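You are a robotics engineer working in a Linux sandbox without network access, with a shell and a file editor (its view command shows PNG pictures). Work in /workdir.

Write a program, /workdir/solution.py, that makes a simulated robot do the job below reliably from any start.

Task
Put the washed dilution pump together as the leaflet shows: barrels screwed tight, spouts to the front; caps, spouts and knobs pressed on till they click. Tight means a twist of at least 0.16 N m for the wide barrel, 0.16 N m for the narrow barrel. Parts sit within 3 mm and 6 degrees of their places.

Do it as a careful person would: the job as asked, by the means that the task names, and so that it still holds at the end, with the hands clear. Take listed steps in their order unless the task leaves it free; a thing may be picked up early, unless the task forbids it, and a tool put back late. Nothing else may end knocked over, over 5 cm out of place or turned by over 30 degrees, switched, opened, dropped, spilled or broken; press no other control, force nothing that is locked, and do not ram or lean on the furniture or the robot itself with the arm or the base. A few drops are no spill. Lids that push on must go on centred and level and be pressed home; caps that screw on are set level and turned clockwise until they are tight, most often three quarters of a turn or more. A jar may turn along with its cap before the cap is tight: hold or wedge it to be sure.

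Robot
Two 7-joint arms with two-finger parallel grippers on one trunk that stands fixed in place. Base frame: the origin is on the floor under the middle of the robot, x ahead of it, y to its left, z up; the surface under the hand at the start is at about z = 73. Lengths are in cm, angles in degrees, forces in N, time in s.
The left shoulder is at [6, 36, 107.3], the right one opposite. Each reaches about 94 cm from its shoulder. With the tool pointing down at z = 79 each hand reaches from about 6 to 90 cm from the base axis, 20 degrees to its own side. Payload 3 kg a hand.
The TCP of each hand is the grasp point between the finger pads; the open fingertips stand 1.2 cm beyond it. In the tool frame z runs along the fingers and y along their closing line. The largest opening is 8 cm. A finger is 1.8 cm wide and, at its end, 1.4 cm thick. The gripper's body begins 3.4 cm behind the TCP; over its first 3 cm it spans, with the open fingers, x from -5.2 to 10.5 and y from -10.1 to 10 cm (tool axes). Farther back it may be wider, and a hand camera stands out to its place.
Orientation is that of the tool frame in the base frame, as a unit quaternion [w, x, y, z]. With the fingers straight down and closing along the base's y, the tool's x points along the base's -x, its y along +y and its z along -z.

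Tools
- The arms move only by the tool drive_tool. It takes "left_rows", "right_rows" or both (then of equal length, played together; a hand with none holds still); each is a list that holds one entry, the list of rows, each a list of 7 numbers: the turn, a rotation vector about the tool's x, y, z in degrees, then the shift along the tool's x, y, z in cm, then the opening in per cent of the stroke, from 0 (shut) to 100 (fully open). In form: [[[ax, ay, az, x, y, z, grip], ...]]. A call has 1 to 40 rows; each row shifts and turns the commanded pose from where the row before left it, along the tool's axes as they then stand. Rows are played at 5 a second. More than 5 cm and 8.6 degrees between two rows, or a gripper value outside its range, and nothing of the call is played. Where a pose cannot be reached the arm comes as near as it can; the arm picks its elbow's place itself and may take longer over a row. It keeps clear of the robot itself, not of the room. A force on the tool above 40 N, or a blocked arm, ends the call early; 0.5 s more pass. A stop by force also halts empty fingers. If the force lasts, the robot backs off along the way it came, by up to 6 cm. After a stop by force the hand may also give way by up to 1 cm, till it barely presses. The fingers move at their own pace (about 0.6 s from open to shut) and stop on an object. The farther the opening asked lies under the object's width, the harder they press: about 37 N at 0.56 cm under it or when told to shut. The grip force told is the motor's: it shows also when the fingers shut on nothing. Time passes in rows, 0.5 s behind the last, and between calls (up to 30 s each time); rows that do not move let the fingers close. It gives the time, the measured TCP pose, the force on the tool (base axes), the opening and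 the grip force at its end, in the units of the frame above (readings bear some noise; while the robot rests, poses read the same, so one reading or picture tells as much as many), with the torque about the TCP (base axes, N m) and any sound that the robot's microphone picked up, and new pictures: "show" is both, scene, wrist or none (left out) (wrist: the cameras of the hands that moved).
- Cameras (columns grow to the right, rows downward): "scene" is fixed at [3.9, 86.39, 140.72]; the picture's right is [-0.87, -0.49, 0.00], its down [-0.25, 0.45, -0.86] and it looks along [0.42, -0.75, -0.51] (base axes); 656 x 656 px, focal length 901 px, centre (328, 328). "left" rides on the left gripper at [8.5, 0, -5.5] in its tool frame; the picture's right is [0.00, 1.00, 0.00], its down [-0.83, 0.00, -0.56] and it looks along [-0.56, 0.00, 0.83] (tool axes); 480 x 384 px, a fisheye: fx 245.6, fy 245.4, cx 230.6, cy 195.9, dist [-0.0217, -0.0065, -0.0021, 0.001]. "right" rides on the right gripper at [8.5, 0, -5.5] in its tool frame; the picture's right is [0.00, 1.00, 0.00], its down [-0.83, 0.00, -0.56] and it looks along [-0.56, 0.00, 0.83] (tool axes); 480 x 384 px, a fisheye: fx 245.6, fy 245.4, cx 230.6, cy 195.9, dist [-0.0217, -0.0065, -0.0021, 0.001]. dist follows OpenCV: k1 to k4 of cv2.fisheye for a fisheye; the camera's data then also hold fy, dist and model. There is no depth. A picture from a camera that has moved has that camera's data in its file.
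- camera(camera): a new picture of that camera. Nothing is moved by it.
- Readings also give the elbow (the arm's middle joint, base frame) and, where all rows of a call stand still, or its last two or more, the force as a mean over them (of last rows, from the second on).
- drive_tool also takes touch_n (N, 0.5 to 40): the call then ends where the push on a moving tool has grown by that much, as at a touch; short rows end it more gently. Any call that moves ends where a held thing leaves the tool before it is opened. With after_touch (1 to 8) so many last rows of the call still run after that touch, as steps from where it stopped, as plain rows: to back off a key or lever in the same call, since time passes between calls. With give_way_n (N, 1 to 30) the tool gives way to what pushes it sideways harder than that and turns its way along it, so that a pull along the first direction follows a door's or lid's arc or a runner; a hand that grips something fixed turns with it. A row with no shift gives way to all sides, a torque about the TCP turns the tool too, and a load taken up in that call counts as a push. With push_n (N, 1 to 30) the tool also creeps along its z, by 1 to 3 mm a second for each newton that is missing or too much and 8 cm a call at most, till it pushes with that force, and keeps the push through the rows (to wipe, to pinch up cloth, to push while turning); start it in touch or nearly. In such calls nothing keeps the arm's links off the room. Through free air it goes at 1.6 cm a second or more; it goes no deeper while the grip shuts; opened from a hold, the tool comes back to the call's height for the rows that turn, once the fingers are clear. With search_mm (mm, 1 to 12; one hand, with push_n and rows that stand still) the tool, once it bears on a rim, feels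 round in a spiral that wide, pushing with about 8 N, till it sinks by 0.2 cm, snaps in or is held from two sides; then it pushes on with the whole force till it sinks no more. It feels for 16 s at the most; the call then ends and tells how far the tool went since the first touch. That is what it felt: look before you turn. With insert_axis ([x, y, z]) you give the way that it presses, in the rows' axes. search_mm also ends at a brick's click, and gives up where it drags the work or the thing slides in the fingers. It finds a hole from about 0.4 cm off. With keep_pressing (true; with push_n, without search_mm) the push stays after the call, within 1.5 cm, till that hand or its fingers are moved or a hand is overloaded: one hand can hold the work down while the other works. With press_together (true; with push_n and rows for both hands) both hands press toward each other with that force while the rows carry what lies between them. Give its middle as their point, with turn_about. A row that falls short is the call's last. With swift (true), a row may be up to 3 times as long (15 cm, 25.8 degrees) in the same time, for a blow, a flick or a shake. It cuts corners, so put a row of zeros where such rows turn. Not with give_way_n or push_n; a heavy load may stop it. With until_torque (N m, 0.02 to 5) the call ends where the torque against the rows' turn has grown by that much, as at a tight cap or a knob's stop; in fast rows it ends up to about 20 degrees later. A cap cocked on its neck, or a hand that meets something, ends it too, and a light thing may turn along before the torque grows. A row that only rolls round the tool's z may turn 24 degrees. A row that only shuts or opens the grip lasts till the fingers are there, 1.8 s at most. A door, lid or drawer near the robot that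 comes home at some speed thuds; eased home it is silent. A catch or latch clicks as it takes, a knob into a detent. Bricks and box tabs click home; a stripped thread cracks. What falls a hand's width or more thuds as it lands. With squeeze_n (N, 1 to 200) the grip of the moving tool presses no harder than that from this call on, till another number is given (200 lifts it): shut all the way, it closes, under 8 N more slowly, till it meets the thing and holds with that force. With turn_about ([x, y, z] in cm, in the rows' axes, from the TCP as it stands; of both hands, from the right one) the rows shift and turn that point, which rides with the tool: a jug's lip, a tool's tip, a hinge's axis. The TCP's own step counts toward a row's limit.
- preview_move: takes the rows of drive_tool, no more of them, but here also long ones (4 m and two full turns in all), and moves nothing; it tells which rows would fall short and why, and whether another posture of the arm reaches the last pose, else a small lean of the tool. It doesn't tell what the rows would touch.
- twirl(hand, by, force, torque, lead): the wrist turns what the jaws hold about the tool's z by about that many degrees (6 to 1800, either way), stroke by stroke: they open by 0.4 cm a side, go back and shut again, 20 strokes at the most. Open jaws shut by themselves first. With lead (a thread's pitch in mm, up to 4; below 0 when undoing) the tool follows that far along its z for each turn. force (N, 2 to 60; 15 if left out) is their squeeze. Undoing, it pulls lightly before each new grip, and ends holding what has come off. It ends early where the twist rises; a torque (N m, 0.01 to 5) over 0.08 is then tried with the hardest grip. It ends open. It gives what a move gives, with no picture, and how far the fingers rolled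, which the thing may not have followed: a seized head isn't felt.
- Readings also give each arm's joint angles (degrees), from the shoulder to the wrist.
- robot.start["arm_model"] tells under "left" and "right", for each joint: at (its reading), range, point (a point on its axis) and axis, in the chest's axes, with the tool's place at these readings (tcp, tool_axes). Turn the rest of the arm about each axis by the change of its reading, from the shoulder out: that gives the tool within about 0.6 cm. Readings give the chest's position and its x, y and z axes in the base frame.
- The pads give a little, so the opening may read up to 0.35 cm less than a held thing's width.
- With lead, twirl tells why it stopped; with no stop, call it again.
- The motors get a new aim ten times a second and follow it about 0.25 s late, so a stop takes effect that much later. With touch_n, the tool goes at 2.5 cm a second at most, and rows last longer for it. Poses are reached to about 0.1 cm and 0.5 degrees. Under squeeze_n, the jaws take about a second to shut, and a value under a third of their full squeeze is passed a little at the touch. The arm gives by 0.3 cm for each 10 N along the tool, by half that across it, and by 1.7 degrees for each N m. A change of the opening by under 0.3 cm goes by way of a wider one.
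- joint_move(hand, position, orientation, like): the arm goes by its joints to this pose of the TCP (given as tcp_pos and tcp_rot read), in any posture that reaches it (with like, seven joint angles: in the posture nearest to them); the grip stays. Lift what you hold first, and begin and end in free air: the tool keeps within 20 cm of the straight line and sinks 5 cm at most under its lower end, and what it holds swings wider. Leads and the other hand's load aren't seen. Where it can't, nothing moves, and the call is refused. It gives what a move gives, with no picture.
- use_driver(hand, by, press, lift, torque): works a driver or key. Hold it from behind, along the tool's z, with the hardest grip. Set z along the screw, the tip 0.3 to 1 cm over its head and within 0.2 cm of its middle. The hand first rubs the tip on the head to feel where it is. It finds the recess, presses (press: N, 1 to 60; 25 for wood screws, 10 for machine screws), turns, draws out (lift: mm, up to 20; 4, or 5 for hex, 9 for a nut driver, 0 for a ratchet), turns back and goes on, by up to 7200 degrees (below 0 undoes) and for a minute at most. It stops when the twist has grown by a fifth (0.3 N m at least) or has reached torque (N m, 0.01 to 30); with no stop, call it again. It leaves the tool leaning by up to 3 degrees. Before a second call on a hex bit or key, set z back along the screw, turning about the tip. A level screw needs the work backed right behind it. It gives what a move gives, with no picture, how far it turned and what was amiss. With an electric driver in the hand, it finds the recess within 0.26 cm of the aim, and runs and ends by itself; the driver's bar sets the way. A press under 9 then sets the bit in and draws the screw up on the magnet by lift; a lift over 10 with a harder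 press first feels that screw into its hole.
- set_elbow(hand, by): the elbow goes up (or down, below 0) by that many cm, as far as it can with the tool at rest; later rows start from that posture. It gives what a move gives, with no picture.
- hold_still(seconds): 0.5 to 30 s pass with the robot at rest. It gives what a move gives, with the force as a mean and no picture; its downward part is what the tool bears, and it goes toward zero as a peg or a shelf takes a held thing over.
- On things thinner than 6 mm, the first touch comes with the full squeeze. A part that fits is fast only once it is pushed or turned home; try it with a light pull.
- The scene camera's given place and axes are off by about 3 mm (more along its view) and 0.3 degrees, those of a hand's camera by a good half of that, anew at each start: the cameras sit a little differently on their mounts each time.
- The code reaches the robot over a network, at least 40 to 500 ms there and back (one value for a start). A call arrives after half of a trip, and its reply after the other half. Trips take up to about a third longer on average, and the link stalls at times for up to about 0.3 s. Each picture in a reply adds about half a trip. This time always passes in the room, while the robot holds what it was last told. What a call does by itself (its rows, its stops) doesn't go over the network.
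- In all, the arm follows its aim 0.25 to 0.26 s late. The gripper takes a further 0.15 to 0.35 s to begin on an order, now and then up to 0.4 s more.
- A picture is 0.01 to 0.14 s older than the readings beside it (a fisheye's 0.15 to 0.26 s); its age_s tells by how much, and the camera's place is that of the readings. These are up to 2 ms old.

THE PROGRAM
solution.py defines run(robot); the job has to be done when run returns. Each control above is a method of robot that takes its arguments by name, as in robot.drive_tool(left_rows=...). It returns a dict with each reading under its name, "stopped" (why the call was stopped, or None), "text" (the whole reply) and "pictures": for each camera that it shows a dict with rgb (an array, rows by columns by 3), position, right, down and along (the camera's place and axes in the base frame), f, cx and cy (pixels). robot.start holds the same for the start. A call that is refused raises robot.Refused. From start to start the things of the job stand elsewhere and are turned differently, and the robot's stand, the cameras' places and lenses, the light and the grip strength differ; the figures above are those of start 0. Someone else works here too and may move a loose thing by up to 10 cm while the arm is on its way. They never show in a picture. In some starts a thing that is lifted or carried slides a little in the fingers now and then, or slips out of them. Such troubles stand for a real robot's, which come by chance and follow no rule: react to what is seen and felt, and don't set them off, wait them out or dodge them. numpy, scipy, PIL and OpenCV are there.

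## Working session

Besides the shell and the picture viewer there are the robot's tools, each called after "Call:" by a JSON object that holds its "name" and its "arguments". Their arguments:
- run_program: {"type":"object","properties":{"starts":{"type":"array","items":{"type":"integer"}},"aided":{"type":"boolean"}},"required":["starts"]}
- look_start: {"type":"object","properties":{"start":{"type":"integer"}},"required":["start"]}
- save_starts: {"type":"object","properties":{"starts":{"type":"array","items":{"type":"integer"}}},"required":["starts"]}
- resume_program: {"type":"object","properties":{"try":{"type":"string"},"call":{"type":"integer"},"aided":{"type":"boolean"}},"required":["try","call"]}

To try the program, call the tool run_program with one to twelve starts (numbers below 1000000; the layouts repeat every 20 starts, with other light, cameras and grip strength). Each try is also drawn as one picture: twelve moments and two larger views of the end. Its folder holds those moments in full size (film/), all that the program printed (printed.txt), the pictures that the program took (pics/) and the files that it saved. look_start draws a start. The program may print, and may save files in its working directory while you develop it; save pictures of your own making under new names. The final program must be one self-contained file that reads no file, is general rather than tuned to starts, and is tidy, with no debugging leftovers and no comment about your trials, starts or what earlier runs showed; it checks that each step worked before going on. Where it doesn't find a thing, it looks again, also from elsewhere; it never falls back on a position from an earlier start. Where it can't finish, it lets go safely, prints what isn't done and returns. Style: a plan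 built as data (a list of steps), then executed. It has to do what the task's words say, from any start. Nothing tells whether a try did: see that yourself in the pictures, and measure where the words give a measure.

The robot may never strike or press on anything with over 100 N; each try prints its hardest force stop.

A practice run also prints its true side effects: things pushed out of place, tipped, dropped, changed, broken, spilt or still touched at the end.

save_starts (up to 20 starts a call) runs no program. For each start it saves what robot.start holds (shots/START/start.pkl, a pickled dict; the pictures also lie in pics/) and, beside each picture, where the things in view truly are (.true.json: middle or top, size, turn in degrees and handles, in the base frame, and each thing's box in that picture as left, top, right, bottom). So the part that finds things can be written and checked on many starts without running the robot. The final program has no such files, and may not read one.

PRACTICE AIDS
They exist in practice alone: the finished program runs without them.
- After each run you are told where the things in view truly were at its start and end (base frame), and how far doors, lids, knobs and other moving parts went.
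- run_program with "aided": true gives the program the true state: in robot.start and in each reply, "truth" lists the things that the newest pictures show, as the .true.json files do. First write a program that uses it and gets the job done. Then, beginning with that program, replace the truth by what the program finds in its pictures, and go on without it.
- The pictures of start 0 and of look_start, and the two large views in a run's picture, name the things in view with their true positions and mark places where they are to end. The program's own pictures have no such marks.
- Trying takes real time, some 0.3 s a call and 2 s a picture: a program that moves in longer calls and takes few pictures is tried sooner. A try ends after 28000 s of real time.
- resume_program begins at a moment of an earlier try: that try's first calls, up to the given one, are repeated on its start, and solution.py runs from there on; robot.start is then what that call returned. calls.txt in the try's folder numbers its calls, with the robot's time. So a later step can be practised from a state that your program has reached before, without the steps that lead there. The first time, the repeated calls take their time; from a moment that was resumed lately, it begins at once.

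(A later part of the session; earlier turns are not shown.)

```bash
cd /workdir; cat src/g_world.py src/j_plan.py
```

```text
# ----------------------------------------------------------------------------- what stands on the table

TABLE = 73.0
WORK_AREA = (22, -56), (100, 58)
CLEAR, FAINT = 0.44, 0.32       # how well pictures bear out a part that is taken on sight, and one that is looked at again


class World:
    """The pump's base, the mats, the parts, and the heights of everything else."""

    def __init__(self, plan):
        self.plan, self.parts = plan, [Part(step.kind) for step in plan]
        self.base, self.table, self.mats, self.leaflet = None, TABLE, [], None
        self.ground = Sheet((20, -62), (108, 62), 0.5)
        self.heights, self.clutter = None, np.zeros((0, 3))
        self.mirages = []           # places at which a kind of part was looked for in vain

    def solids(self, without=()):
        return [(BASE, self.base)] + [(part.kind.shape, part.pose) for part in self.parts
                                      if part.pose is not None and part not in without]

    def obstacles(self, without=(), bold=0):
        """Points on everything that stands on the table. The map of unknown things errs large; bold trims it."""
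        clutter = self.clutter
        if bold:
            clutter = self.surface(ndimage.grey_erosion(np.where(self.heights > self.table + 3.5, self.heights, self.table), bold))
        points = np.concatenate([clutter - 0.4 * Z] + [carry(pose, shape.skin) for shape, pose in self.solids(without)])
        return points[points[:, 2] > self.table + 0.3]

    def floor(self, points, margin=0.0):
        level = np.full(points.shape[:-1], self.table)
        for _, pose in self.mats:
            level[(np.abs(carry(inverse(pose), points)[..., :2]) < np.array([9, 15]) + margin).all(-1)] = self.table + 0.8
        return level

    def over_floor(self, shape, poses, margin=0.3):
        points = carry(poses, shape.skin)
        return (points[..., 2] - self.floor(points, margin)).min(-1)

    def vacant(self, points, depth=0.0):
        """Whether these points lie outside all known things."""
        points = np.atleast_2d(points)
        return all(shape.distance(carry(inverse(pose), points)).min() > -depth for shape, pose in self.solids()
                   if length(points[0] - carry(pose, shape.middle)) < shape.reach + 10)

    def find_base(self, views):
        found = []
        for _, plate in Sheet(*WORK_AREA).rectangles(views, "white", (13, 21.8), TABLE + 1.4, 2):
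            for side in (0, 180):
                near = best_views(views, plate[:3, 3], 6)
                pose = fit(BASE, plate @ pose_of(-1.4 * Z, turn(Z, side)), near, LEVEL)
                found.append((match(BASE, pose, near), pose))
        score, pose = max(found, key=lambda item: item[0], default=(0, None))
        if score < 0.42:
            raise Trouble("the pump's base is not to be seen")
        self.move_base(pose)

    def find_mats(self, views):
        self.mats = [(MAT, fit(MAT, shifted(top, -0.8 * Z), views, LEVEL, windows=(4, 2, 1.5)))
                     for score, top in Sheet(*WORK_AREA).rectangles(views, "white", (18, 30), self.table + 0.8, 2) if score > 0.7]

    def calibrate(self, views):
        """Finds the base's place and how the cameras sit on their mounts, together."""
        start = shifted(self.base, (TABLE - self.base[2, 3]) * Z)
        self.move_base(fit(BASE, start, views, (2, 2, 0.05, 0.01, 0.01, 10), calibrate=True))
        self.table = self.base[2, 3]

    def move_base(self, pose):
        for part in self.parts:
            if part.fitted:
                part.pose = pose @ inverse(self.base) @ part.pose
        self.base = pose

    def follow_base(self, views):
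        """Checks that the base is where it was, or near; it is loose on the table."""
        pose = fit(BASE, self.base, views, (0.5, 0.5, 0.01, 0.01, 0.01, 3), windows=(7, 5, 3, 2, 1.5))
        score = match(BASE, pose, views)
        if score > 0.25 and score > match(BASE, self.base, views) + 0.08:
            self.move_base(pose)
        return score > 0.25

    def seated(self, step, view):
        """Whether the view shows the step's part in its place."""
        pose = fit(step.kind.shape, self.base @ step.home, [view], (0.08, 0.08, 0.08, 1, 1, 2), windows=(3, 2, 1.5))
        return step.kind.proof(pose, [view]) > step.clearness

    def open_steps(self, kind, point, within):
        """The steps yet to be done with this kind of part whose place lies under or over the point."""
        taken = [part.middle for part in self.parts if part.fitted and part.kind is kind]
        middles = {step: carry(self.base @ step.home, kind.shape.middle) for step in self.plan if step.kind is kind}
        return [step for step, middle in middles.items()
                if length((middle - point)[:2]) < within and all(length(middle - other) > 1 for other in taken)]

    def is_home(self, step, part):
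        return length(part.middle - carry(self.base @ step.home, part.kind.shape.middle)) < 0.35 and tilt_of(part.pose) < 8

    def candidates(self, kind, sheet, views, lies, raised=0.0):
        def allowed(spot):
            return self.may_lie(kind, spot, -0.25) and not (kind.is_ball and self.buried(spot))

        found = hunt(kind, sheet, views, self.table + raised, lies, allowed, lambda spot: self.floor(spot[None], -1.0)[0] + raised)
        return sorted((item for item in found if self.plausible(kind, item[1])), key=lambda item: -item[0])

    def may_lie(self, kind, spot, depth):
        return (length(spot - self.base[:3, 3]) < 62 and self.vacant(spot, depth)
                and (self.leaflet is None or not self.under_leaflet(spot)[2])
                and not any(k is kind and length(spot - at) < 2 for k, at in self.mirages))

    def support(self, points):
        """The highest level on which a thing at these points could rest."""
        over_base = (np.abs(carry(inverse(self.base), points)[:, :2]) < (6.5, 10)).all(1)
        cells = ((points[:, :2] - self.ground.low) / self.ground.pitch).astype(int).clip(0, np.array(self.heights.shape) - 1)
        return np.max([self.floor(points, 1), self.table + 5 * over_base, self.heights[tuple(cells.T)].clip(None, self.table + 2.5)], 0)

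    def unrest(self, kind, poses):
        """A cost for poses that sink into the floor, float over it, or would have to lean on something."""
        corners = carry(poses, kind.shape.corners)
        gap = (corners[..., 2] - self.floor(corners, -0.3)).min(-1)
        leaning = np.abs(wrap(2 * tilt_of(poses))) / 2
        return 0.3 * (-gap - 0.1).clip(0) + 0.06 * ramp(gap, 0.2, 0.5) + 0.05 * ramp(np.minimum(leaning, 80 - leaning), 5, 12) * kind.is_long

    def rummage(self, kind, sheet, views):
        """Rough poses of a part that lies or leans in any way: turned every way about each likely patch."""
        found = [np.zeros((0, 4, 4))]
        for paint, radius, poses in kind.clues:
            heights = -kind.shape.lowest(poses)
            for z in self.table + np.arange(heights.min(), 12, 0.6):
                spots = np.array([(*place, z) for _, place in sheet.blobs(views, paint, radius, z, 150)]).reshape(-1, 3)
                resting = ((z - heights > self.floor(spots, -1)[:, None] - 0.45)
                           & (z - heights < self.support(spots)[:, None] + 1.2) & (heights < 5))
                likely = (shifted(poses[which], spot) for spot, which in zip(spots, resting) if which.any() and self.may_lie(kind, spot, 0.2))
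                found += itertools.islice(likely, np.clip(20000 // len(poses), 8, 60))
        return np.concatenate(found)

    def buried(self, point):
        tall = self.clutter[self.clutter[:, 2] > self.table + 5]
        return np.sum(length(tall[:, :2] - point[:2]) < 0.8) > 1

    def plausible(self, kind, pose):
        """A loose part neither sinks into anything nor floats, unless it has entered its place."""
        foot = carry(inverse(self.base), kind.squared(pose)[:3, 3])
        if any(length(foot[:2] - step.place) < 0.6 and step.seat - 0.6 < foot[2] < step.mouth and tilt_of(kind.squared(pose)) < 20
               for step in self.open_steps(kind, pose[:3, 3], 3)):
            return True
        skin, middle = carry(pose, kind.shape.skin), carry(pose, kind.shape.middle)
        on_base = BASE.distance(carry(inverse(self.base), skin)).min() < 0.6
        others = np.concatenate([carry(at, np.vstack([shape.skin, shape.middle])) for shape, at in self.solids()])
        return (self.table - 0.7 < skin[:, 2].min() and (on_base or skin[:, 2].min() < self.table + 2.6)
                and self.vacant(skin, depth=0.4) and self.vacant(middle) and kind.shape.gaps(pose[None], others, 0)[0] > -0.4)

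    def put(self, part, pose):
        """Notes where a part is, and strikes what had been mapped there as something unknown."""
        part.pose = part.kind.squared(pose)
        part.last_seen = part.middle
        if self.heights is not None:
            tops = np.column_stack([self.ground.places, self.heights.ravel()])
            covered = part.kind.shape.distance(carry(inverse(part.pose), tops)) < 1.5
            self.set_heights(np.where(covered.reshape(self.heights.shape), self.table, self.heights))

    def forget(self, part):
        """Notes that the part is not where it was taken to be."""
        self.mirages.append((part.kind, part.last_seen))
        part.pose, part.last_seen, part.misses = None, None, []

    def refit(self, kind, pose, views, spread=1.0):
        """Fits a loose part to the views, without letting it sink into what it rests on."""
        pose = fit(kind.shape, pose, views, spread * np.array([0.5, 0.5, 0.5, 10, 10, 20]))
        gap = self.over_floor(kind.shape, pose, -0.5)
        if gap < -0.1 or kind.is_ball and gap < 0.35:
            pose = fit(kind.shape, shifted(pose, -gap * Z), views, (0.3, 0.3, 0.005, 3, 3, 5), windows=(3, 2, 1.5))
        return pose

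    def sheet_round(self, part, span):
        extent = span + max(0.0, part.kind.shape.reach - 2.5)
        return Sheet(part.last_seen - extent, part.last_seen + extent, 0.125 if extent < 7 else 0.25)

    def likeliest(self, found, centre):
        return max(found, key=lambda item: item[0] - 0.004 * length(item[1][:2, 3] - centre[:2]), default=(0, None))

    def recognise(self, part, views, span, guess=None):
        """Finds the part, however it lies, in close views of the place where it was last seen. Gives how clearly it shows."""
        part.pose, kind = None, part.kind
        guesses = [self.base @ step.home for step in self.open_steps(kind, part.last_seen, 1.5)] + [guess] * (guess is not None)
        if kind.is_ball:
            return self.recognise_ball(part, views, span, guesses)
        sighting = Sighting(kind, views, self.solids() + self.mats, [(LEAFLET, self.leaflet)] * (self.leaflet is not None))
        unrest, found = functools.partial(self.unrest, kind), []
        for extent in (0, 5, span):
            if extent:
                guesses = sighting.climb(self.rummage(kind, self.sheet_round(part, extent), views), unrest)[:8]
            else:
                guesses += [pose for _, pose in self.candidates(kind, self.sheet_round(part, 4), views, [0 * Z])[:3]]
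            for pose in (self.refit(kind, pose, views, 0.6 if extent else 1.0) for pose in guesses):
                score = sighting.score(pose[None])[0]
                if self.plausible(kind, pose):
                    found.append((max(score, kind.proof(pose, views) - 0.2) - unrest(pose), pose))
                elif part.dropped:
                    found.append((score - unrest(pose) - 0.1, pose))
            score, pose = self.likeliest(found, part.last_seen)
            if score > CLEAR + 0.1 * part.dropped:
                break
        if score < FAINT:
            return 0.0
        self.put(part, self.likeliest_attitude(sighting, pose) if kind.shape.reach < 3.5 else pose)
        return score

    def likeliest_attitude(self, sighting, pose):
        """For a small part that looks nearly alike from all sides: the attitude, in about the same place, that fits best."""
        def about_middle(rots):
            return shifted(spread(rots, [shape.middle]), carry(pose, shape.middle))

        kind, shape, views = sighting.kind, sighting.kind.shape, sighting.views
        lies = [0 * Z, *kind.lies]
        guesses = [pose, *about_middle(np.concatenate([pose[None, :3, :3] @ turn(Y, 180), *map(kind.attitudes, lies)])),
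                   *sighting.climb(about_middle(any_turn(18)), functools.partial(self.unrest, kind))[:6]]
        poses = np.array([fit(shape, guess, views, (0.3, 0.3, 0.3, 3, 3, 10), windows=(3, 2, 1.5)) for guess in guesses])
        leaning = ramp(np.abs(tilt_of(poses)[:, None] - length(np.array(lies))).min(1), 5, 12)
        looks = [likeness(shape, pose, views) + (0 if kind.is_stubby else 2 * match(shape, pose, views)) for pose in poses]
        return poses[(looks + sighting.score(poses) - self.unrest(kind, poses) - 0.1 * leaning).argmax()]

    def recognise_ball(self, part, views, span, guesses):
        """The balls look much alike; where the other one is found instead, the two change roles."""
        centre, twins = part.last_seen, [p for p in self.parts if p.kind.is_ball and (p is part or not p.fitted)]
        found = [(pose, part) for pose in guesses]
        for extent in (4, span):
            near_base = extent > 4 and BASE.distance(carry(inverse(self.base), centre[None]))[0] < extent
            for ball, raised in itertools.product(twins, (0.0, 5.0)[:1 + int(near_base)]):
                found += [(pose, ball) for _, pose in self.candidates(ball.kind, self.sheet_round(part, extent), views, [0 * Z], raised)[:4]]
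            fitted = [(self.refit(ball.kind, pose, views), ball) for pose, ball in found]
            score, pose, *ball = self.likeliest([(ball.kind.proof(pose, views), pose, ball) for pose, ball in fitted
                                                 if self.plausible(ball.kind, pose)], centre)
            if score > 0.36:
                if ball[0] is not part and ball[0].pose is not None:
                    part.last_seen = ball[0].last_seen
                self.put(ball[0], pose)
                if ball[0] is part:
                    return score
                found = []
        return 0.0

    def assign(self, kinds, sheet, views, least, upright=False):
        """Gives the lost parts of these kinds the best places that the pictures show, surest first."""
        lost = [part for part in self.parts if part.pose is None and part.kind in kinds]
        found = [(score, kind, pose) for kind in dict.fromkeys(part.kind for part in lost)
                 for score, pose in self.candidates(kind, sheet, views, [0 * Z] if upright else [0 * Z, *kind.lies])]
        for score, kind, pose in sorted(found, key=lambda item: -item[0]):
            part = next((part for part in lost if part.kind is kind and part.pose is None), None)
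            if part and score > least and self.plausible(kind, pose):
                self.put(part, pose)

    def survey(self, views):
        """Finds the base and all parts whose place is not known in views of the whole table."""
        if self.base is None:
            self.find_base(views)
            self.calibrate(views)
            self.find_mats(views)
            self.find_leaflet(views)
        elif not self.follow_base(best_views(views, self.base[:3, 3], 6)):
            self.find_base(views)
        sheet, kinds = Sheet(*WORK_AREA), [part.kind for part in self.parts if not part.kind.is_ball]
        self.assign(kinds, sheet, views, 0.43, upright=True)
        self.assign(kinds, sheet, views, 0.3)
        self.map_clutter(views)
        for kind in (LARGE_BALL, SMALL_BALL):
            self.assign([kind], sheet, views, 0.05)

    def find_leaflet(self, views):
        """The leaflet's foot lies on the border of something tall, and it faces the pump."""
        tall = ndimage.binary_opening(carve(self.ground, views, self.solids(), self.mats, self.table) > self.table + 8, iterations=8)
        border = (ndimage.binary_dilation(tall) & ~ndimage.binary_erosion(tall, iterations=5, border_value=1))[::3, ::3]
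        feet = np.insert(self.ground.place(3 * np.argwhere(border)), 2, self.table, 1)
        feet = feet[np.abs(feet[:, 1]) < 42]
        yaws = heading(feet - self.base[:3, 3])[:, None] + np.arange(-40, 41, 4)
        guesses = pose_of(feet[:, None], turn(Z, yaws)).reshape(-1, 4, 4)
        likely = distinct([(score, pose) for score, pose in zip(bright_sheet(guesses, views), guesses) if score > 0.2], 3)
        poses = []
        for _, guess in likely[:4]:
            slid = fit(LEAFLET, guess, views, LEVEL, windows=(10, 7, 5)) @ pose_of(np.outer(np.arange(-16, 16.1, 0.5), Y))
            poses.append(fit(LEAFLET, slid[bright_sheet(slid, views).argmax()], views, LEVEL, windows=(7, 5, 3, 2)))
        self.leaflet = max([(0.5, None)] + [(match(LEAFLET, pose, views), pose) for pose in poses], key=lambda item: item[0])[1]

    def under_leaflet(self, points, margin=0.0):
        """For each point: how far it lies behind the leaflet's foot and to its side, and whether the leaflet hides it."""
        x, y, _ = np.moveaxis(carry(inverse(self.leaflet), points), -1, 0)
        return x, np.abs(y), (np.abs(y) < 21 + margin * (1 + x / 4)) & (x > -margin) & (x < 20)

    def map_clutter(self, views):
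        heights = carve(self.ground, views, self.solids(), self.mats, self.table)
        places = np.column_stack([self.ground.places, heights.ravel()])
        if self.leaflet is not None:
            behind, aside, hidden = self.under_leaflet(places, 2.5)
            places[hidden, 2] = self.table + ((aside < 21.5) * ((behind + 0.5) * 1.73).clip(0, 26.6))[hidden]
        known = np.concatenate([carry(pose, shape.skin) for shape, pose in self.solids()])
        shaded = (self.floor(places, 1.5) > self.table) | (cKDTree(known[:, :2]).query(places[:, :2])[0] < 2.5)
        places[places[:, 2] < self.table + np.where(shaded, 5, 0.8), 2] = self.table
        heights = places[:, 2].reshape(heights.shape)
        self.set_heights(np.where(shaded.reshape(heights.shape), ndimage.grey_opening(heights, 7), ndimage.grey_opening(heights, 2)))

    def set_heights(self, heights):
        if self.heights is None or np.abs(heights - self.heights).max() > 0.2:
            self.heights = heights
            self.clutter = self.surface(cv2.dilate(heights, np.ones((2, 2), np.uint8), anchor=(0, 0))[::2, ::2], 2)

    def surface(self, tops, step=1):
        """Points on the tops and flanks of a height map, whose cells span so many cells of the ground's raster."""
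        feet = cv2.erode(tops, np.ones((3, 3), np.uint8))
        return np.array([(*self.ground.place(step * (cell + 0.5) - 0.5), z) for cell in np.argwhere(tops > self.table + 0.5)
                         for z in np.arange(tops[tuple(cell)], feet[tuple(cell)] - 0.1, -1.5)]).reshape(-1, 3)

    def free_spots(self):
        """Places on the bare table, with the free room round each."""
        places = np.column_stack([self.ground.places, self.heights.ravel()])
        taken = ((places[:, 2] > self.table + 0.3) | (self.floor(places) > self.table)).reshape(self.heights.shape)
        for shape, pose in self.solids():
            cells = ((carry(pose, shape.skin)[:, :2] - self.ground.low) / self.ground.pitch).astype(int)
            taken[tuple(cells.clip(0, np.array(taken.shape) - 1).T)] = True
        taken[:16] = True
        room = ndimage.distance_transform_edt(~taken) * self.ground.pitch
        return places.reshape(*room.shape, 3)[::4, ::4].reshape(-1, 3), room[::4, ::4].ravel()



# ----------------------------------------------------------------------------- the plan

@dataclass(frozen=True)
class Step:
    """One part's way into the pump. Heights are those of its foot over the table."""
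    kind: Kind
    place: tuple            # x and y in the base's frame
    mouth: float            # where it first meets the pump
    entry: float            # how far down the hand takes it
    seat: float             # where it ends
    finish: str = "rest"    # rest, screw or click
    play: float = 0.0       # how much higher it may be let go
    yaw: float = 0.0
    clearness: float = 0.3  # how well a picture must bear out that it is in place
    spins: tuple = ()       # the turns at which it may go in, if not those of its kind
    relayed: bool = False   # whether one hand fetches the part and the other puts it in
    toll: float = 0.0       # the cost of a detour

    @property
    def entered(self):
        return pose_of((*self.place, self.entry), turn(Z, self.yaw))

    @property
    def home(self):
        return pose_of((*self.place, self.seat), turn(Z, self.yaw))

    @property
    def overtravel(self):
        return 0.0 if self.play else 0.35

    @property
    def ways(self):
        """The step itself and its detours. A spout can't stand by itself; to be gripped anew, it is stood loosely in its hole."""
        loosely = replace(self, entry=self.entry + 0.4, finish="rest", play=0.01, spins=tuple(range(-105, 106, 15)), toll=14)
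        return [self] + [replace(self, relayed=True, toll=5)] * (self.kind.shape.reach > 1.7) + [loosely] * (self.kind is SPOUT_KIND)


WIDE, NARROW = (1.7, 4.5), (1.7, -4.5)

PLAN = [
    Step(LARGE_BALL, WIDE, mouth=6.2, entry=6.0, seat=3.0, play=0.9),
    Step(SMALL_BALL, NARROW, mouth=6.2, entry=6.3, seat=3.6, play=0.9),
    Step(BLUE_CAGE, WIDE, mouth=6.2, entry=5.0, seat=5.0, play=0.6),
    Step(ORANGE_CAGE, NARROW, mouth=6.2, entry=5.0, seat=5.0, play=0.6),
    Step(WIDE_BARREL, WIDE, mouth=7.7, entry=5.9, seat=5.0, finish="screw"),
    Step(NARROW_BARREL, NARROW, mouth=7.7, entry=5.9, seat=5.0, finish="screw"),
    Step(WIDE_PLUNGER, WIDE, mouth=13.5, entry=7.8, seat=7.7, play=1.2, clearness=0.1),
    Step(NARROW_PLUNGER, NARROW, mouth=13.5, entry=7.8, seat=7.7, play=1.2, clearness=0.1),
    Step(BLUE_CAP, WIDE, mouth=17.05, entry=12.7, seat=12.7, finish="click"),
    Step(ORANGE_CAP, NARROW, mouth=17.05, entry=12.7, seat=12.7, finish="click"),
    Step(SPOUT_KIND, (-3.7, 4.5), mouth=5.0, entry=3.85, seat=3.85, finish="click", yaw=180),
    Step(SPOUT_KIND, (-3.7, -4.5), mouth=5.0, entry=3.85, seat=3.85, finish="click", yaw=180),
    Step(BAR_KIND, (1.7, 0.0), mouth=17.05, entry=15.2, seat=15.2, yaw=90),
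    Step(KNOB_KIND, WIDE, mouth=17.05, entry=16.0, seat=16.0, finish="click"),
    Step(KNOB_KIND, NARROW, mouth=17.05, entry=16.0, seat=16.0, finish="click"),
]


def run(robot):
    fitter, left = Fitter(robot, PLAN), list(PLAN)
    try:
        fitter.prepare()
        while left and fitter.carry_out(left[0]):
            print(f"{left.pop(0).kind.name}: in place")
        fitter.stand_clear()
    except FAULTS as trouble:
        print(trouble)
    print("not done: " + ", ".join(step.kind.name for step in left) if left else "the pump is put together")
```

```bash
cd /workdir; cat src/h_planning.py
```

```text
# ----------------------------------------------------------------------------- choosing grips, views and ways

LENS, GAZE = np.array([8.5, 0, -5.5]), unit([-0.56, 0, 0.83])
LINK_RADIUS = 6.5
SIDE_LIMIT = 56.0           # arms and hands stay this near to the robot's middle line
TRAVEL_ROOM = 2.5
END_ROOM = 1.1              # a swing may begin and end with this little room
APART = 14.0                # hands that pass a part come and go along their own length for this far
BACK_OFF = 2.0              # the fingers come and go along their own length for this far


def backed(tool, by=BACK_OFF):
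    return tool @ pose_of(np.multiply.outer(by, -Z))


@dataclass(eq=False)
class Hold:
    """A hand's hold on a part: the tool's pose and opening for taking it, and the part's pose in the tool frame."""
    hand: Hand
    part: Part
    grip: Grip
    tool: np.ndarray
    gape: float
    inside: np.ndarray
    cost: float


class Planner:
    def __init__(self, world, hands):
        self.world, self.hands = world, hands
        self.parks = {hand: pose_of((39, -45 * hand.arm.hand, 114), turn(Z, -90 * hand.arm.hand) @ DOWN) for hand in hands}
        self.parked = {hand: hand.arm.posture(self.parks[hand][None])[1] for hand in hands}
        self.barred = {hand: [] for hand in hands}      # places to which the hand has failed to get

    def other(self, hand):
        return self.hands[1 - self.hands.index(hand)]

    def is_parked(self, hand):
        return hand.off(self.parks[hand]) < 3

    def stray(self, hand, tools):
        """The cost of reaching over to the other arm's side, or to where this hand has failed to get."""
        cost = 0.25 * (hand.arm.hand * tools[:, 1, 3] - 6).clip(0)
        return cost + sum(12 * (length(tools[:, :2, 3] - place[:2]) < 6) for place in self.barred[hand])

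    def hand_room(self, tools, opening, points):
        """Free room round the fingers and round the rest of the hand."""
        over_floor = HAND.lowest(tools) - self.world.floor(tools[:, :3, 3], 10)
        return (fingers_shape(round(opening, 1)).gaps(tools, points, TRAVEL_ROOM + 0.1),
                np.minimum(HAND.gaps(tools, points, TRAVEL_ROOM + 0.1), over_floor))

    def arm_room(self, hand, joints, points, other_parks=True):
        """Free room between the arm and the things, the table, the sides and the other arm."""
        mine, other = hand.arm.spheres(joints), self.other(hand)
        beside = cKDTree(other.arm.spheres(self.parked[other] if other_parks else other.joints[None])[0]).query(mine)[0] - LINK_RADIUS
        within = np.minimum(SIDE_LIMIT - np.abs(mine[..., 1]), beside).min(1)
        things = cKDTree(points).query(mine[:, :-3], distance_upper_bound=15)[0]
        return np.minimum(within, np.minimum(things, mine[:, :-3, 2] - self.world.table).min(1)) - LINK_RADIUS

    def rate(self, hands, tools, opening, points):
        """For each hand, the cost of each tool pose: infinite if it is out of reach or too near to something."""
        costs = {hand: np.full(len(tools), np.inf) for hand in hands}
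        if not len(tools):
            return costs
        fingers, body = self.hand_room(tools, opening, points)
        slack = np.minimum(fingers / 0.8, body / 2.5)
        free = np.flatnonzero(slack > 0.15)
        for hand in hands if len(free) else ():
            strain, joints = hand.arm.posture(tools[free])
            least = np.minimum(slack[free], self.arm_room(hand, joints, points) / 5).clip(None, 1)
            cost = strain + 10 * (1 - least) ** 2 + self.stray(hand, tools[free])
            costs[hand][free] = np.where((least > 0.15) & (strain < 50), cost, np.inf)
        return costs

    def cheapest(self, costs, tools, opening, points, own, width):
        """The index of the cheapest tool pose that the hand can leave both with the part and without it."""
        rises = np.outer((0.7, 1.5, 2.5, 4, 6, 8, 11), Z)
        for index in np.argsort(costs)[:40]:
            if np.isfinite(costs[index]):
                back = backed(tools[index], np.linspace(0.3, 1, 3) * BACK_OFF)
                empty = self.hand_room(np.concatenate([back, shifted(back[-1], rises)]), opening, np.concatenate([points, own[index]]))
                fingers, body = np.hstack([empty, self.hand_room(shifted(tools[index], rises), width, points)])
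                if fingers.min() > 0.1 and body.min() > 0.25:
                    return index
        return None

    def holds(self, part, bold=0, without=(), sweeps=(0,)):
        """The best way for each hand to take the part with each of its grips.

        Bold also tries other pinches and the rim of the pads. In a sweep, one of the wide open fingers fetches the part in."""
        kind, points = part.kind, self.world.obstacles([part, *without], bold)
        own = carry(part.pose, kind.shape.skin)
        slides = (0, 0.45, -0.45) if bold and kind is not BAR_KIND else (0,)
        choices = kind.grips + (pinches(kind.shape, part.pose) if bold and tilt_of(part.pose) > 30 else [])
        found = []
        for grip, sweep in itertools.product(choices, sweeps):
            gape = round(WIDEST if sweep else grip.opening, 1)
            aside = pose_of(sweep * (WIDEST - grip.opening) / 2 * Y)
            spins, slid = grid(grip.spins or kind.spins, slides).T
            spun = part.pose @ pose_of(rot=turn(Z, spins))
            tools = spun @ grip.tool @ pose_of(np.outer(slid, X))
            if tilt_of(tools).max() < 128:
                continue
            closing = [fingers_shape(round(width, 1)) for width in np.linspace(gape, grip.opening, 1 + 3 * abs(sweep))]
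            spare = np.min([self.world.over_floor(fingers, tools @ aside) for fingers in closing]
                           + [closing[0].lowest(tools @ aside) - own[:, 2].min() + 0.1], 0)
            tools = shifted(tools, np.outer((0.12 - spare).clip(0), Z))
            inside = inverse(tools) @ spun
            x, y, z = np.moveaxis(carry(inside, grip.line), -1, 0)
            bite = np.minimum(0.9 - np.abs(x), 0.95 - np.abs(z - 0.2)).max(1)
            roll = np.abs(tools[:, 2, 1])
            fit = (tilt_of(tools) > 128) & (bite > 0.15) & (np.abs(y).max(1) < 0.25)
            fit &= roll < (0.15 if sweep else 0.43 if grip.width > 0.6 else 1)
            for miss in part.misses:
                fit &= (length(tools[:, :3, 3] - miss[:3, 3]) > 1.5) | (length(turn_vector(tools[:, :3, :3] @ miss[:3, :3].T)) > 25)
            if fit.any():
                fit[fit] = (fingers_shape(round(grip.width, 1)).gaps(tools[fit], own, 1) > -0.15) & (HAND.gaps(tools[fit], own, 1) > 0.25)
            for fingers in closing[1:]:
                fit &= fingers.gaps(tools @ aside, points, 1) > 0.1
            extra = (grip.cost + 8 * (0.6 - bite).clip(0) + 8 * roll + (180 - tilt_of(tools)) / 30)[fit]
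            tools, inside = tools[fit] @ aside, inside[fit]
            for hand, costs in self.rate(self.hands, tools, gape, points).items():
                best = self.cheapest(costs + extra, tools, gape, points, [own] * len(tools), grip.width)
                if best is not None:
                    cost = costs[best] + extra[best] + 2 * self.is_parked(hand)
                    found.append(Hold(hand, part, grip, tools[best], gape, inside[best], cost))
        return sorted(found, key=lambda hold: hold.cost)

    def placing(self, hold, goals, extra, lean):
        """The cost and the part's pose of the best goal at which the hand, leaning no more than so, can let go of it."""
        points, opening = self.world.obstacles([hold.part]), hold.grip.opening
        tools = goals @ inverse(hold.inside)
        fit = (tilt_of(tools) > 180 - lean) & (self.world.over_floor(fingers_shape(round(opening, 1)), tools) > 0.1)
        costs = self.rate([hold.hand], tools[fit], opening, points)[hold.hand] + extra[fit]
        best = self.cheapest(costs, tools[fit], opening, points, carry(goals[fit], hold.part.kind.shape.skin), hold.grip.width)
        return (np.inf, None) if best is None else (costs[best], goals[fit][best])

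    def seats(self, step):
        """The part's poses at the end of its way in, what each costs, and how far the hand may lean there."""
        lifts, spins = grid(np.arange(0, step.play + 0.01, 0.3), step.spins or step.kind.spins).T
        poses = shifted(self.world.base @ step.entered @ pose_of(rot=turn(Z, spins)), np.outer(lifts, Z))
        return poses, 3 * lifts + 0.1 * np.abs(spins) * bool(step.spins), 55

    def stands(self, kind, pose):
        """Poses on the bare table for a part that was found so: to come to rest more upright or, failing that, just in the open."""
        (places, room), tilt = self.world.free_spots(), tilt_of(pose)
        awkward = 1.5 * (14 - room).clip(0) + 0.15 * length(places - pose[:3, 3]) + 0.15 * length(places - (50, 8, TABLE))
        awkward += 0.6 * np.maximum(40 - places[:, 0], places[:, 0] - 70).clip(0) + 0.5 * (np.abs(places[:, 1]) - 28).clip(0)
        awkward += 30 * (length(places[:, :2] - pose[:2, 3]) < 6)
        spots = distinct([(-awkward[k], pose_of(places[k])) for k in np.argsort(awkward)[:150] if room[k] > kind.shape.reach + 2], 8)[:3]
        rots = [(turn(Z, yaw), 0.0) for yaw in range(0, 360, 30) if kind is not SPOUT_KIND]
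        across = 90 if abs(wrap(heading(pose[:3, 2]) - 90)) > 45 else 270
        for rot in turn(Z, np.arange(0, 360, 30)) @ pose[:3, :3]:
            rots.append((rot, 45 + 0.1 * abs(wrap(heading(rot[:, 2]) - across)) * (30 < tilt < 150)))
        for lean in range(8, 181, 8) if kind.spins == ROUND and tilt > 30 else ():
            rest = kind.topples_to(lean + 8)
            if rest < tilt - 20:
                rots += [(turn(Z, yaw) @ turn(Y, side * lean), rest / 6 + abs(lean - rest) / 6)
                         for side in (1, -1) for yaw in range(0, 360, 30)]
        goals = [(kind.resting(rot, spot[:3, 3] + lift * Z), cost + 5 * lift - 0.3 * worth)
                 for worth, spot in spots for rot, cost in rots for lift in (0, 0.5)]
        return np.array([goal for goal, _ in goals]).reshape(-1, 4, 4), np.array([cost for _, cost in goals]), 110

    def pairing(self, holds, goals, enough=np.inf):
        """The hold that is best for both taking the part and letting it go at one of the goals."""
        best = enough, None
        for hold in holds:
            if hold.cost < best[0]:
                deeper = replace(hold, inside=shifted(hold.inside, -0.12 * Z))
                best = min(best, (hold.cost + self.placing(deeper, *goals)[0], hold), key=lambda item: item[0])
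        return best

    def takers(self, hand, part, step):
        """The holds with which the hand, if it were given the part, would best put it in its place."""
        holds = [Hold(hand, part, grip, None, grip.opening, inverse(grip.tool), grip.cost)
                 for grip in sorted(part.kind.grips, key=lambda grip: grip.cost)[:14] if tilt_of(grip.tool) > 130]
        holds = [replace(hold, cost=hold.cost + self.placing(hold, *self.seats(step))[0]) for hold in holds]
        return sorted((hold for hold in holds if np.isfinite(hold.cost)), key=lambda hold: hold.cost)

    def meeting(self, giver, between):
        """The cost and the pose of the giver's tool at which the other hand can best come to this pose in its frame."""
        pair, inward = (giver, self.other(giver)), giver.arm.hand
        lean, aim, roll = grid(np.arange(0, 91, 15), np.arange(-15, 46, 30), np.arange(0, 360, 30)).T
        tools = pose_of((45, 0, self.world.table + 22), turn(Z, inward * (90 - aim)) @ turn(Y, -lean) @ DOWN @ turn(Z, roll))
        tools = tools[(tilt_of(tools @ between) > 80) & (inward * (tools @ between)[:, 1, 2] < 0.1)]
        if not len(tools):
            return np.inf, None
        strain = sum(hand.arm.posture(poses)[0] for hand, poses in zip(pair, (tools, tools @ between)))
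        shifts = grid((-4, 4, 12), (-6, 6), (-5, 1, 8))
        tools = shifted(tools[np.argsort(strain)[:5], None], shifts).reshape(-1, 4, 4)
        costs, points, spheres = 0.2 * (tools[:, 2, 3] - tools[:, 2, 3].min()), self.world.obstacles(), []
        for hand, poses in zip(pair, (tools, tools @ between)):
            costs += sum(self.rate([hand], backed(poses, by), STROKE, points)[hand] for by in (0, APART)) / 4
            costs[np.minimum(*self.hand_room(poses, STROKE, points)) < TRAVEL_ROOM] = np.inf
            spheres.append(hand.arm.spheres(hand.arm.posture(poses)[1])[:, :-3])
        costs[length(spheres[0][:, None] - spheres[1][:, :, None]).min((1, 2)) < 2 * LINK_RADIUS + 5] = np.inf
        return costs.min(), tools[costs.argmin()]

    def relay(self, hold, takers, enough=np.inf):
        """The cost of passing the part to the other hand, the tool's pose for giving it, and the hold of the hand that takes it."""
        giving, best, tries = whole_hand(round(hold.grip.opening, 1)).skin, (enough, None, None), 0
        giving, backs = giving[length(giving) < 16], np.array([0, 1.5, 4])[:, None]
        for taker in takers:
            if taker.cost > best[0] - 2 or tries > 2:
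                break
            inside = taker.inside @ pose_of(rot=turn(Z, taker.grip.spins or taker.part.kind.spins))
            between = hold.inside @ inverse(inside)
            ways = np.concatenate([backed(between, backs), shifted(between, backs[1:, None] * Z)])
            room = whole_hand(round(taker.gape, 1)).gaps(ways.reshape(-1, 4, 4), giving, 1.5).reshape(ways.shape[:2]).min(0)
            for k in np.argsort(-room)[:2] if room.max() > 0.3 else ():
                cost, tool = self.meeting(hold.hand, between[k]) if room[k] > 0.3 else (np.inf, None)
                cost, tries = cost + taker.cost + 3 * (1.5 - room[k]), tries + 1
                if cost < best[0]:
                    best = cost, tool, replace(taker, tool=tool @ between[k], inside=inside[k])
        return best

    def relaying(self, holds, step, enough):
        """The hold that is best for both taking the part and passing it on."""
        best, takers = (enough, None), functools.cache(lambda hand: self.takers(self.other(hand), holds[0].part, step))
        for hold in holds[:12]:
            if hold.cost < best[0] - 4:
                cost, _, taker = self.relay(hold, takers(hold.hand), best[0] - hold.cost)
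                best = (hold.cost + cost, hold) if taker else best
        return best

    def choose(self, part, aims, sweeps=(0,)):
        """A hold on the part and the aim that it serves best. An aim is a step, or None for standing it somewhere better."""
        for bold in range(4):
            holds, best = self.holds(part, bold, sweeps=sweeps), (np.inf, None, None)
            for aim in aims:
                toll = aim.toll if aim else 14
                if best[0] > toll + 4:
                    if aim and aim.relayed:
                        cost, hold = self.relaying(holds, aim, best[0] - toll)
                    else:
                        cost, hold = self.pairing(holds, self.seats(aim) if aim else self.stands(part.kind, part.pose), best[0] - toll)
                    best = (cost + toll, hold, aim) if hold else best
            if best[1]:
                break
        return best[1:]

    def blocker(self, part):
        """A loose part that is in the hand's or the arm's way to this one, and can itself be taken."""
        def distance(other):
            return length(other.middle - part.middle) - 2.2 * other.kind.shape.height

        near = sorted((other for other in self.world.parts if other.pose is not None and other is not part and not other.fitted
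                       and other.kind is not SPOUT_KIND and distance(other) < 12), key=distance)
        if not near or not self.holds(part, 1, near):
            return None
        for count in (1, 2, len(near)):
            for without in itertools.combinations(near[:5] if count < 3 else near, count):
                if self.holds(part, 1, without):
                    movable = next((other for other in without if self.choose(other, [None])[0]), None)
                    if movable:
                        return movable
        return None

    def boss_hold(self, goal):
        """A hand and its tool's pose on the base's wide boss, from which it can slide the base to the goal."""
        local = pose_of(BASE.pieces[2].at[:3, 3], turn(Z, ROUND)) @ BOSS.tool
        costs = self.rate(self.hands, self.world.base @ local, BOSS.opening, self.world.obstacles())
        costs = {hand: cost + hand.arm.posture(goal @ local)[0] for hand, cost in costs.items()}
        hand = min(self.hands, key=lambda hand: costs[hand].min())
        if costs[hand].min() > 50:
            raise Trouble("the base can't be gripped")
        return hand, self.world.base @ local[costs[hand].argmin()]

    def viewpoint(self, hands, target, distance, earlier=(), without=(), side=None):
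        """A hand and a tool pose from which its camera has the target in clear view, from a given side or a new one."""
        yaw, pitch, away = grid(np.arange(0, 360, 30), (-15, 0, 17, 34), distance * np.array([1, 1.25, 1.6, 2])).T
        rots = turn(Z, yaw) @ DOWN @ turn(Y, pitch)
        tools = pose_of(target - (rots @ (LENS + np.outer(away, GAZE))[..., None])[..., 0], rots)
        eyes, everything = carry(tools, LENS), self.world.obstacles()
        sight = target + np.linspace(0.12, 0.8, 16)[:, None, None] * (eyes - target)
        hidden = cKDTree(self.world.obstacles(without)).query(sight, distance_upper_bound=2)[0].min(0)
        extra = 8 * (away / distance - 1) + 8 * ramp(hidden, 1.6, 0.6)
        extra += np.abs(pitch - 5) / 8 if side is None else (angle_between(eyes - target, side) - angle_between(eyes - target, side).min()) / 2
        for view in earlier:
            extra += 12 * ramp(angle_between(eyes - target, view.eye - target), 45, 10)
        extra[np.minimum(*self.hand_room(tools, STROKE, everything)) < TRAVEL_ROOM] = np.inf
        found = []
        for hand in hands:
            strain, joints = hand.arm.posture(tools)
            room = self.arm_room(hand, joints, everything)
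            costs = extra + strain + self.stray(hand, tools) + 5 * ramp(room, 5, 2) + 100 * (room < 2)
            costs += np.abs(joints - hand.joints).max(1) / 60 + 3 * self.is_parked(hand)
            found.append((costs.min(), hand, tools[costs.argmin()]))
        cost, hand, tool = min(found, key=lambda item: item[0])
        if cost > 60:
            raise Trouble("there is no place to look from")
        return hand, tool

    def travel_room(self, tools, opening, points, hold):
        room = np.minimum(*self.hand_room(tools, opening, points))
        if hold:
            shape, poses = hold.part.kind.shape, tools @ hold.inside
            over_floor = shape.lowest(poses) - self.world.floor(tools[:, :3, 3], 5)
            room = np.minimum(room, np.minimum(shape.gaps(poses, points, TRAVEL_ROOM + 0.1), over_floor))
        return room

    def crossing(self, hand, target, hold):
        """The lowest clear swing from over the hand to over the target: its tool poses, its last joints, and how far
        down from there the way is open."""
        points, opening, other = self.world.obstacles(), max(hand.opening, hand.grip * STROKE / 100), self.other(hand)
        if hold and hold.hand is other:
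            held = carry(hold.inside, hold.part.kind.shape.skin)
            points, hold = np.vstack([points, carry(other.pose, np.vstack([whole_hand(STROKE).skin[::4], held]))]), None
        rises = np.array([0, 1.5, 3, 4.5, 6, 8, 10, 13, 16, 20, 25, 30])
        tops, overs = (shifted(pose, np.outer(rises, Z)) for pose in (hand.pose, target))
        (_, starts), (strain, goals) = hand.arm.posture(tops), hand.arm.posture(overs)
        starts = starts - starts[0] + hand.joints
        first_room, last_room = (self.travel_room(poses, opening, points, hold) for poses in (tops, overs))
        pairs = itertools.product(np.flatnonzero(first_room > END_ROOM), np.flatnonzero((last_room > END_ROOM) & (strain < 50)))
        best = -np.inf, None
        for a, b in sorted(pairs, key=lambda pair: rises[pair[0]] + rises[pair[1]]):
            extent = length(tops[a, :3, 3] - overs[b, :3, 3]) + np.abs(goals[b] - starts[a]).max() / 5
            share = (1 - np.cos(np.linspace(0, np.pi, 4 + int(extent / 2)))) / 2
            joints = starts[a] + np.outer(share, goals[b] - starts[a])
            way = hand.arm.forward(joints)[0]
            way[:, :3, 3] += np.outer(1 - share, (tops[a] - way[0])[:3, 3]) + np.outer(share, (overs[b] - way[-1])[:3, 3])
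            wanted = np.minimum(END_ROOM - 0.1 + 0.2 * extent * np.minimum(share, 1 - share), TRAVEL_ROOM - 0.3)
            arm_room = self.arm_room(hand, joints, points, other_parks=False)
            spare = min((self.travel_room(way, opening, points, hold) / wanted).min() - 1, (arm_room.min() - min(1.0, arm_room[0] - 0.5)) / 3)
            if spare > best[0]:
                low = overs[min([b, *np.flatnonzero(last_room > TRAVEL_ROOM)])]
                best = spare, ([tops[a], *way[2:-2:2], overs[b]], goals[b], low)
            if spare >= 0:
                break
        if best[0] < -0.5:
            raise NoWay("there is no clear way there")
        return best[1]
```

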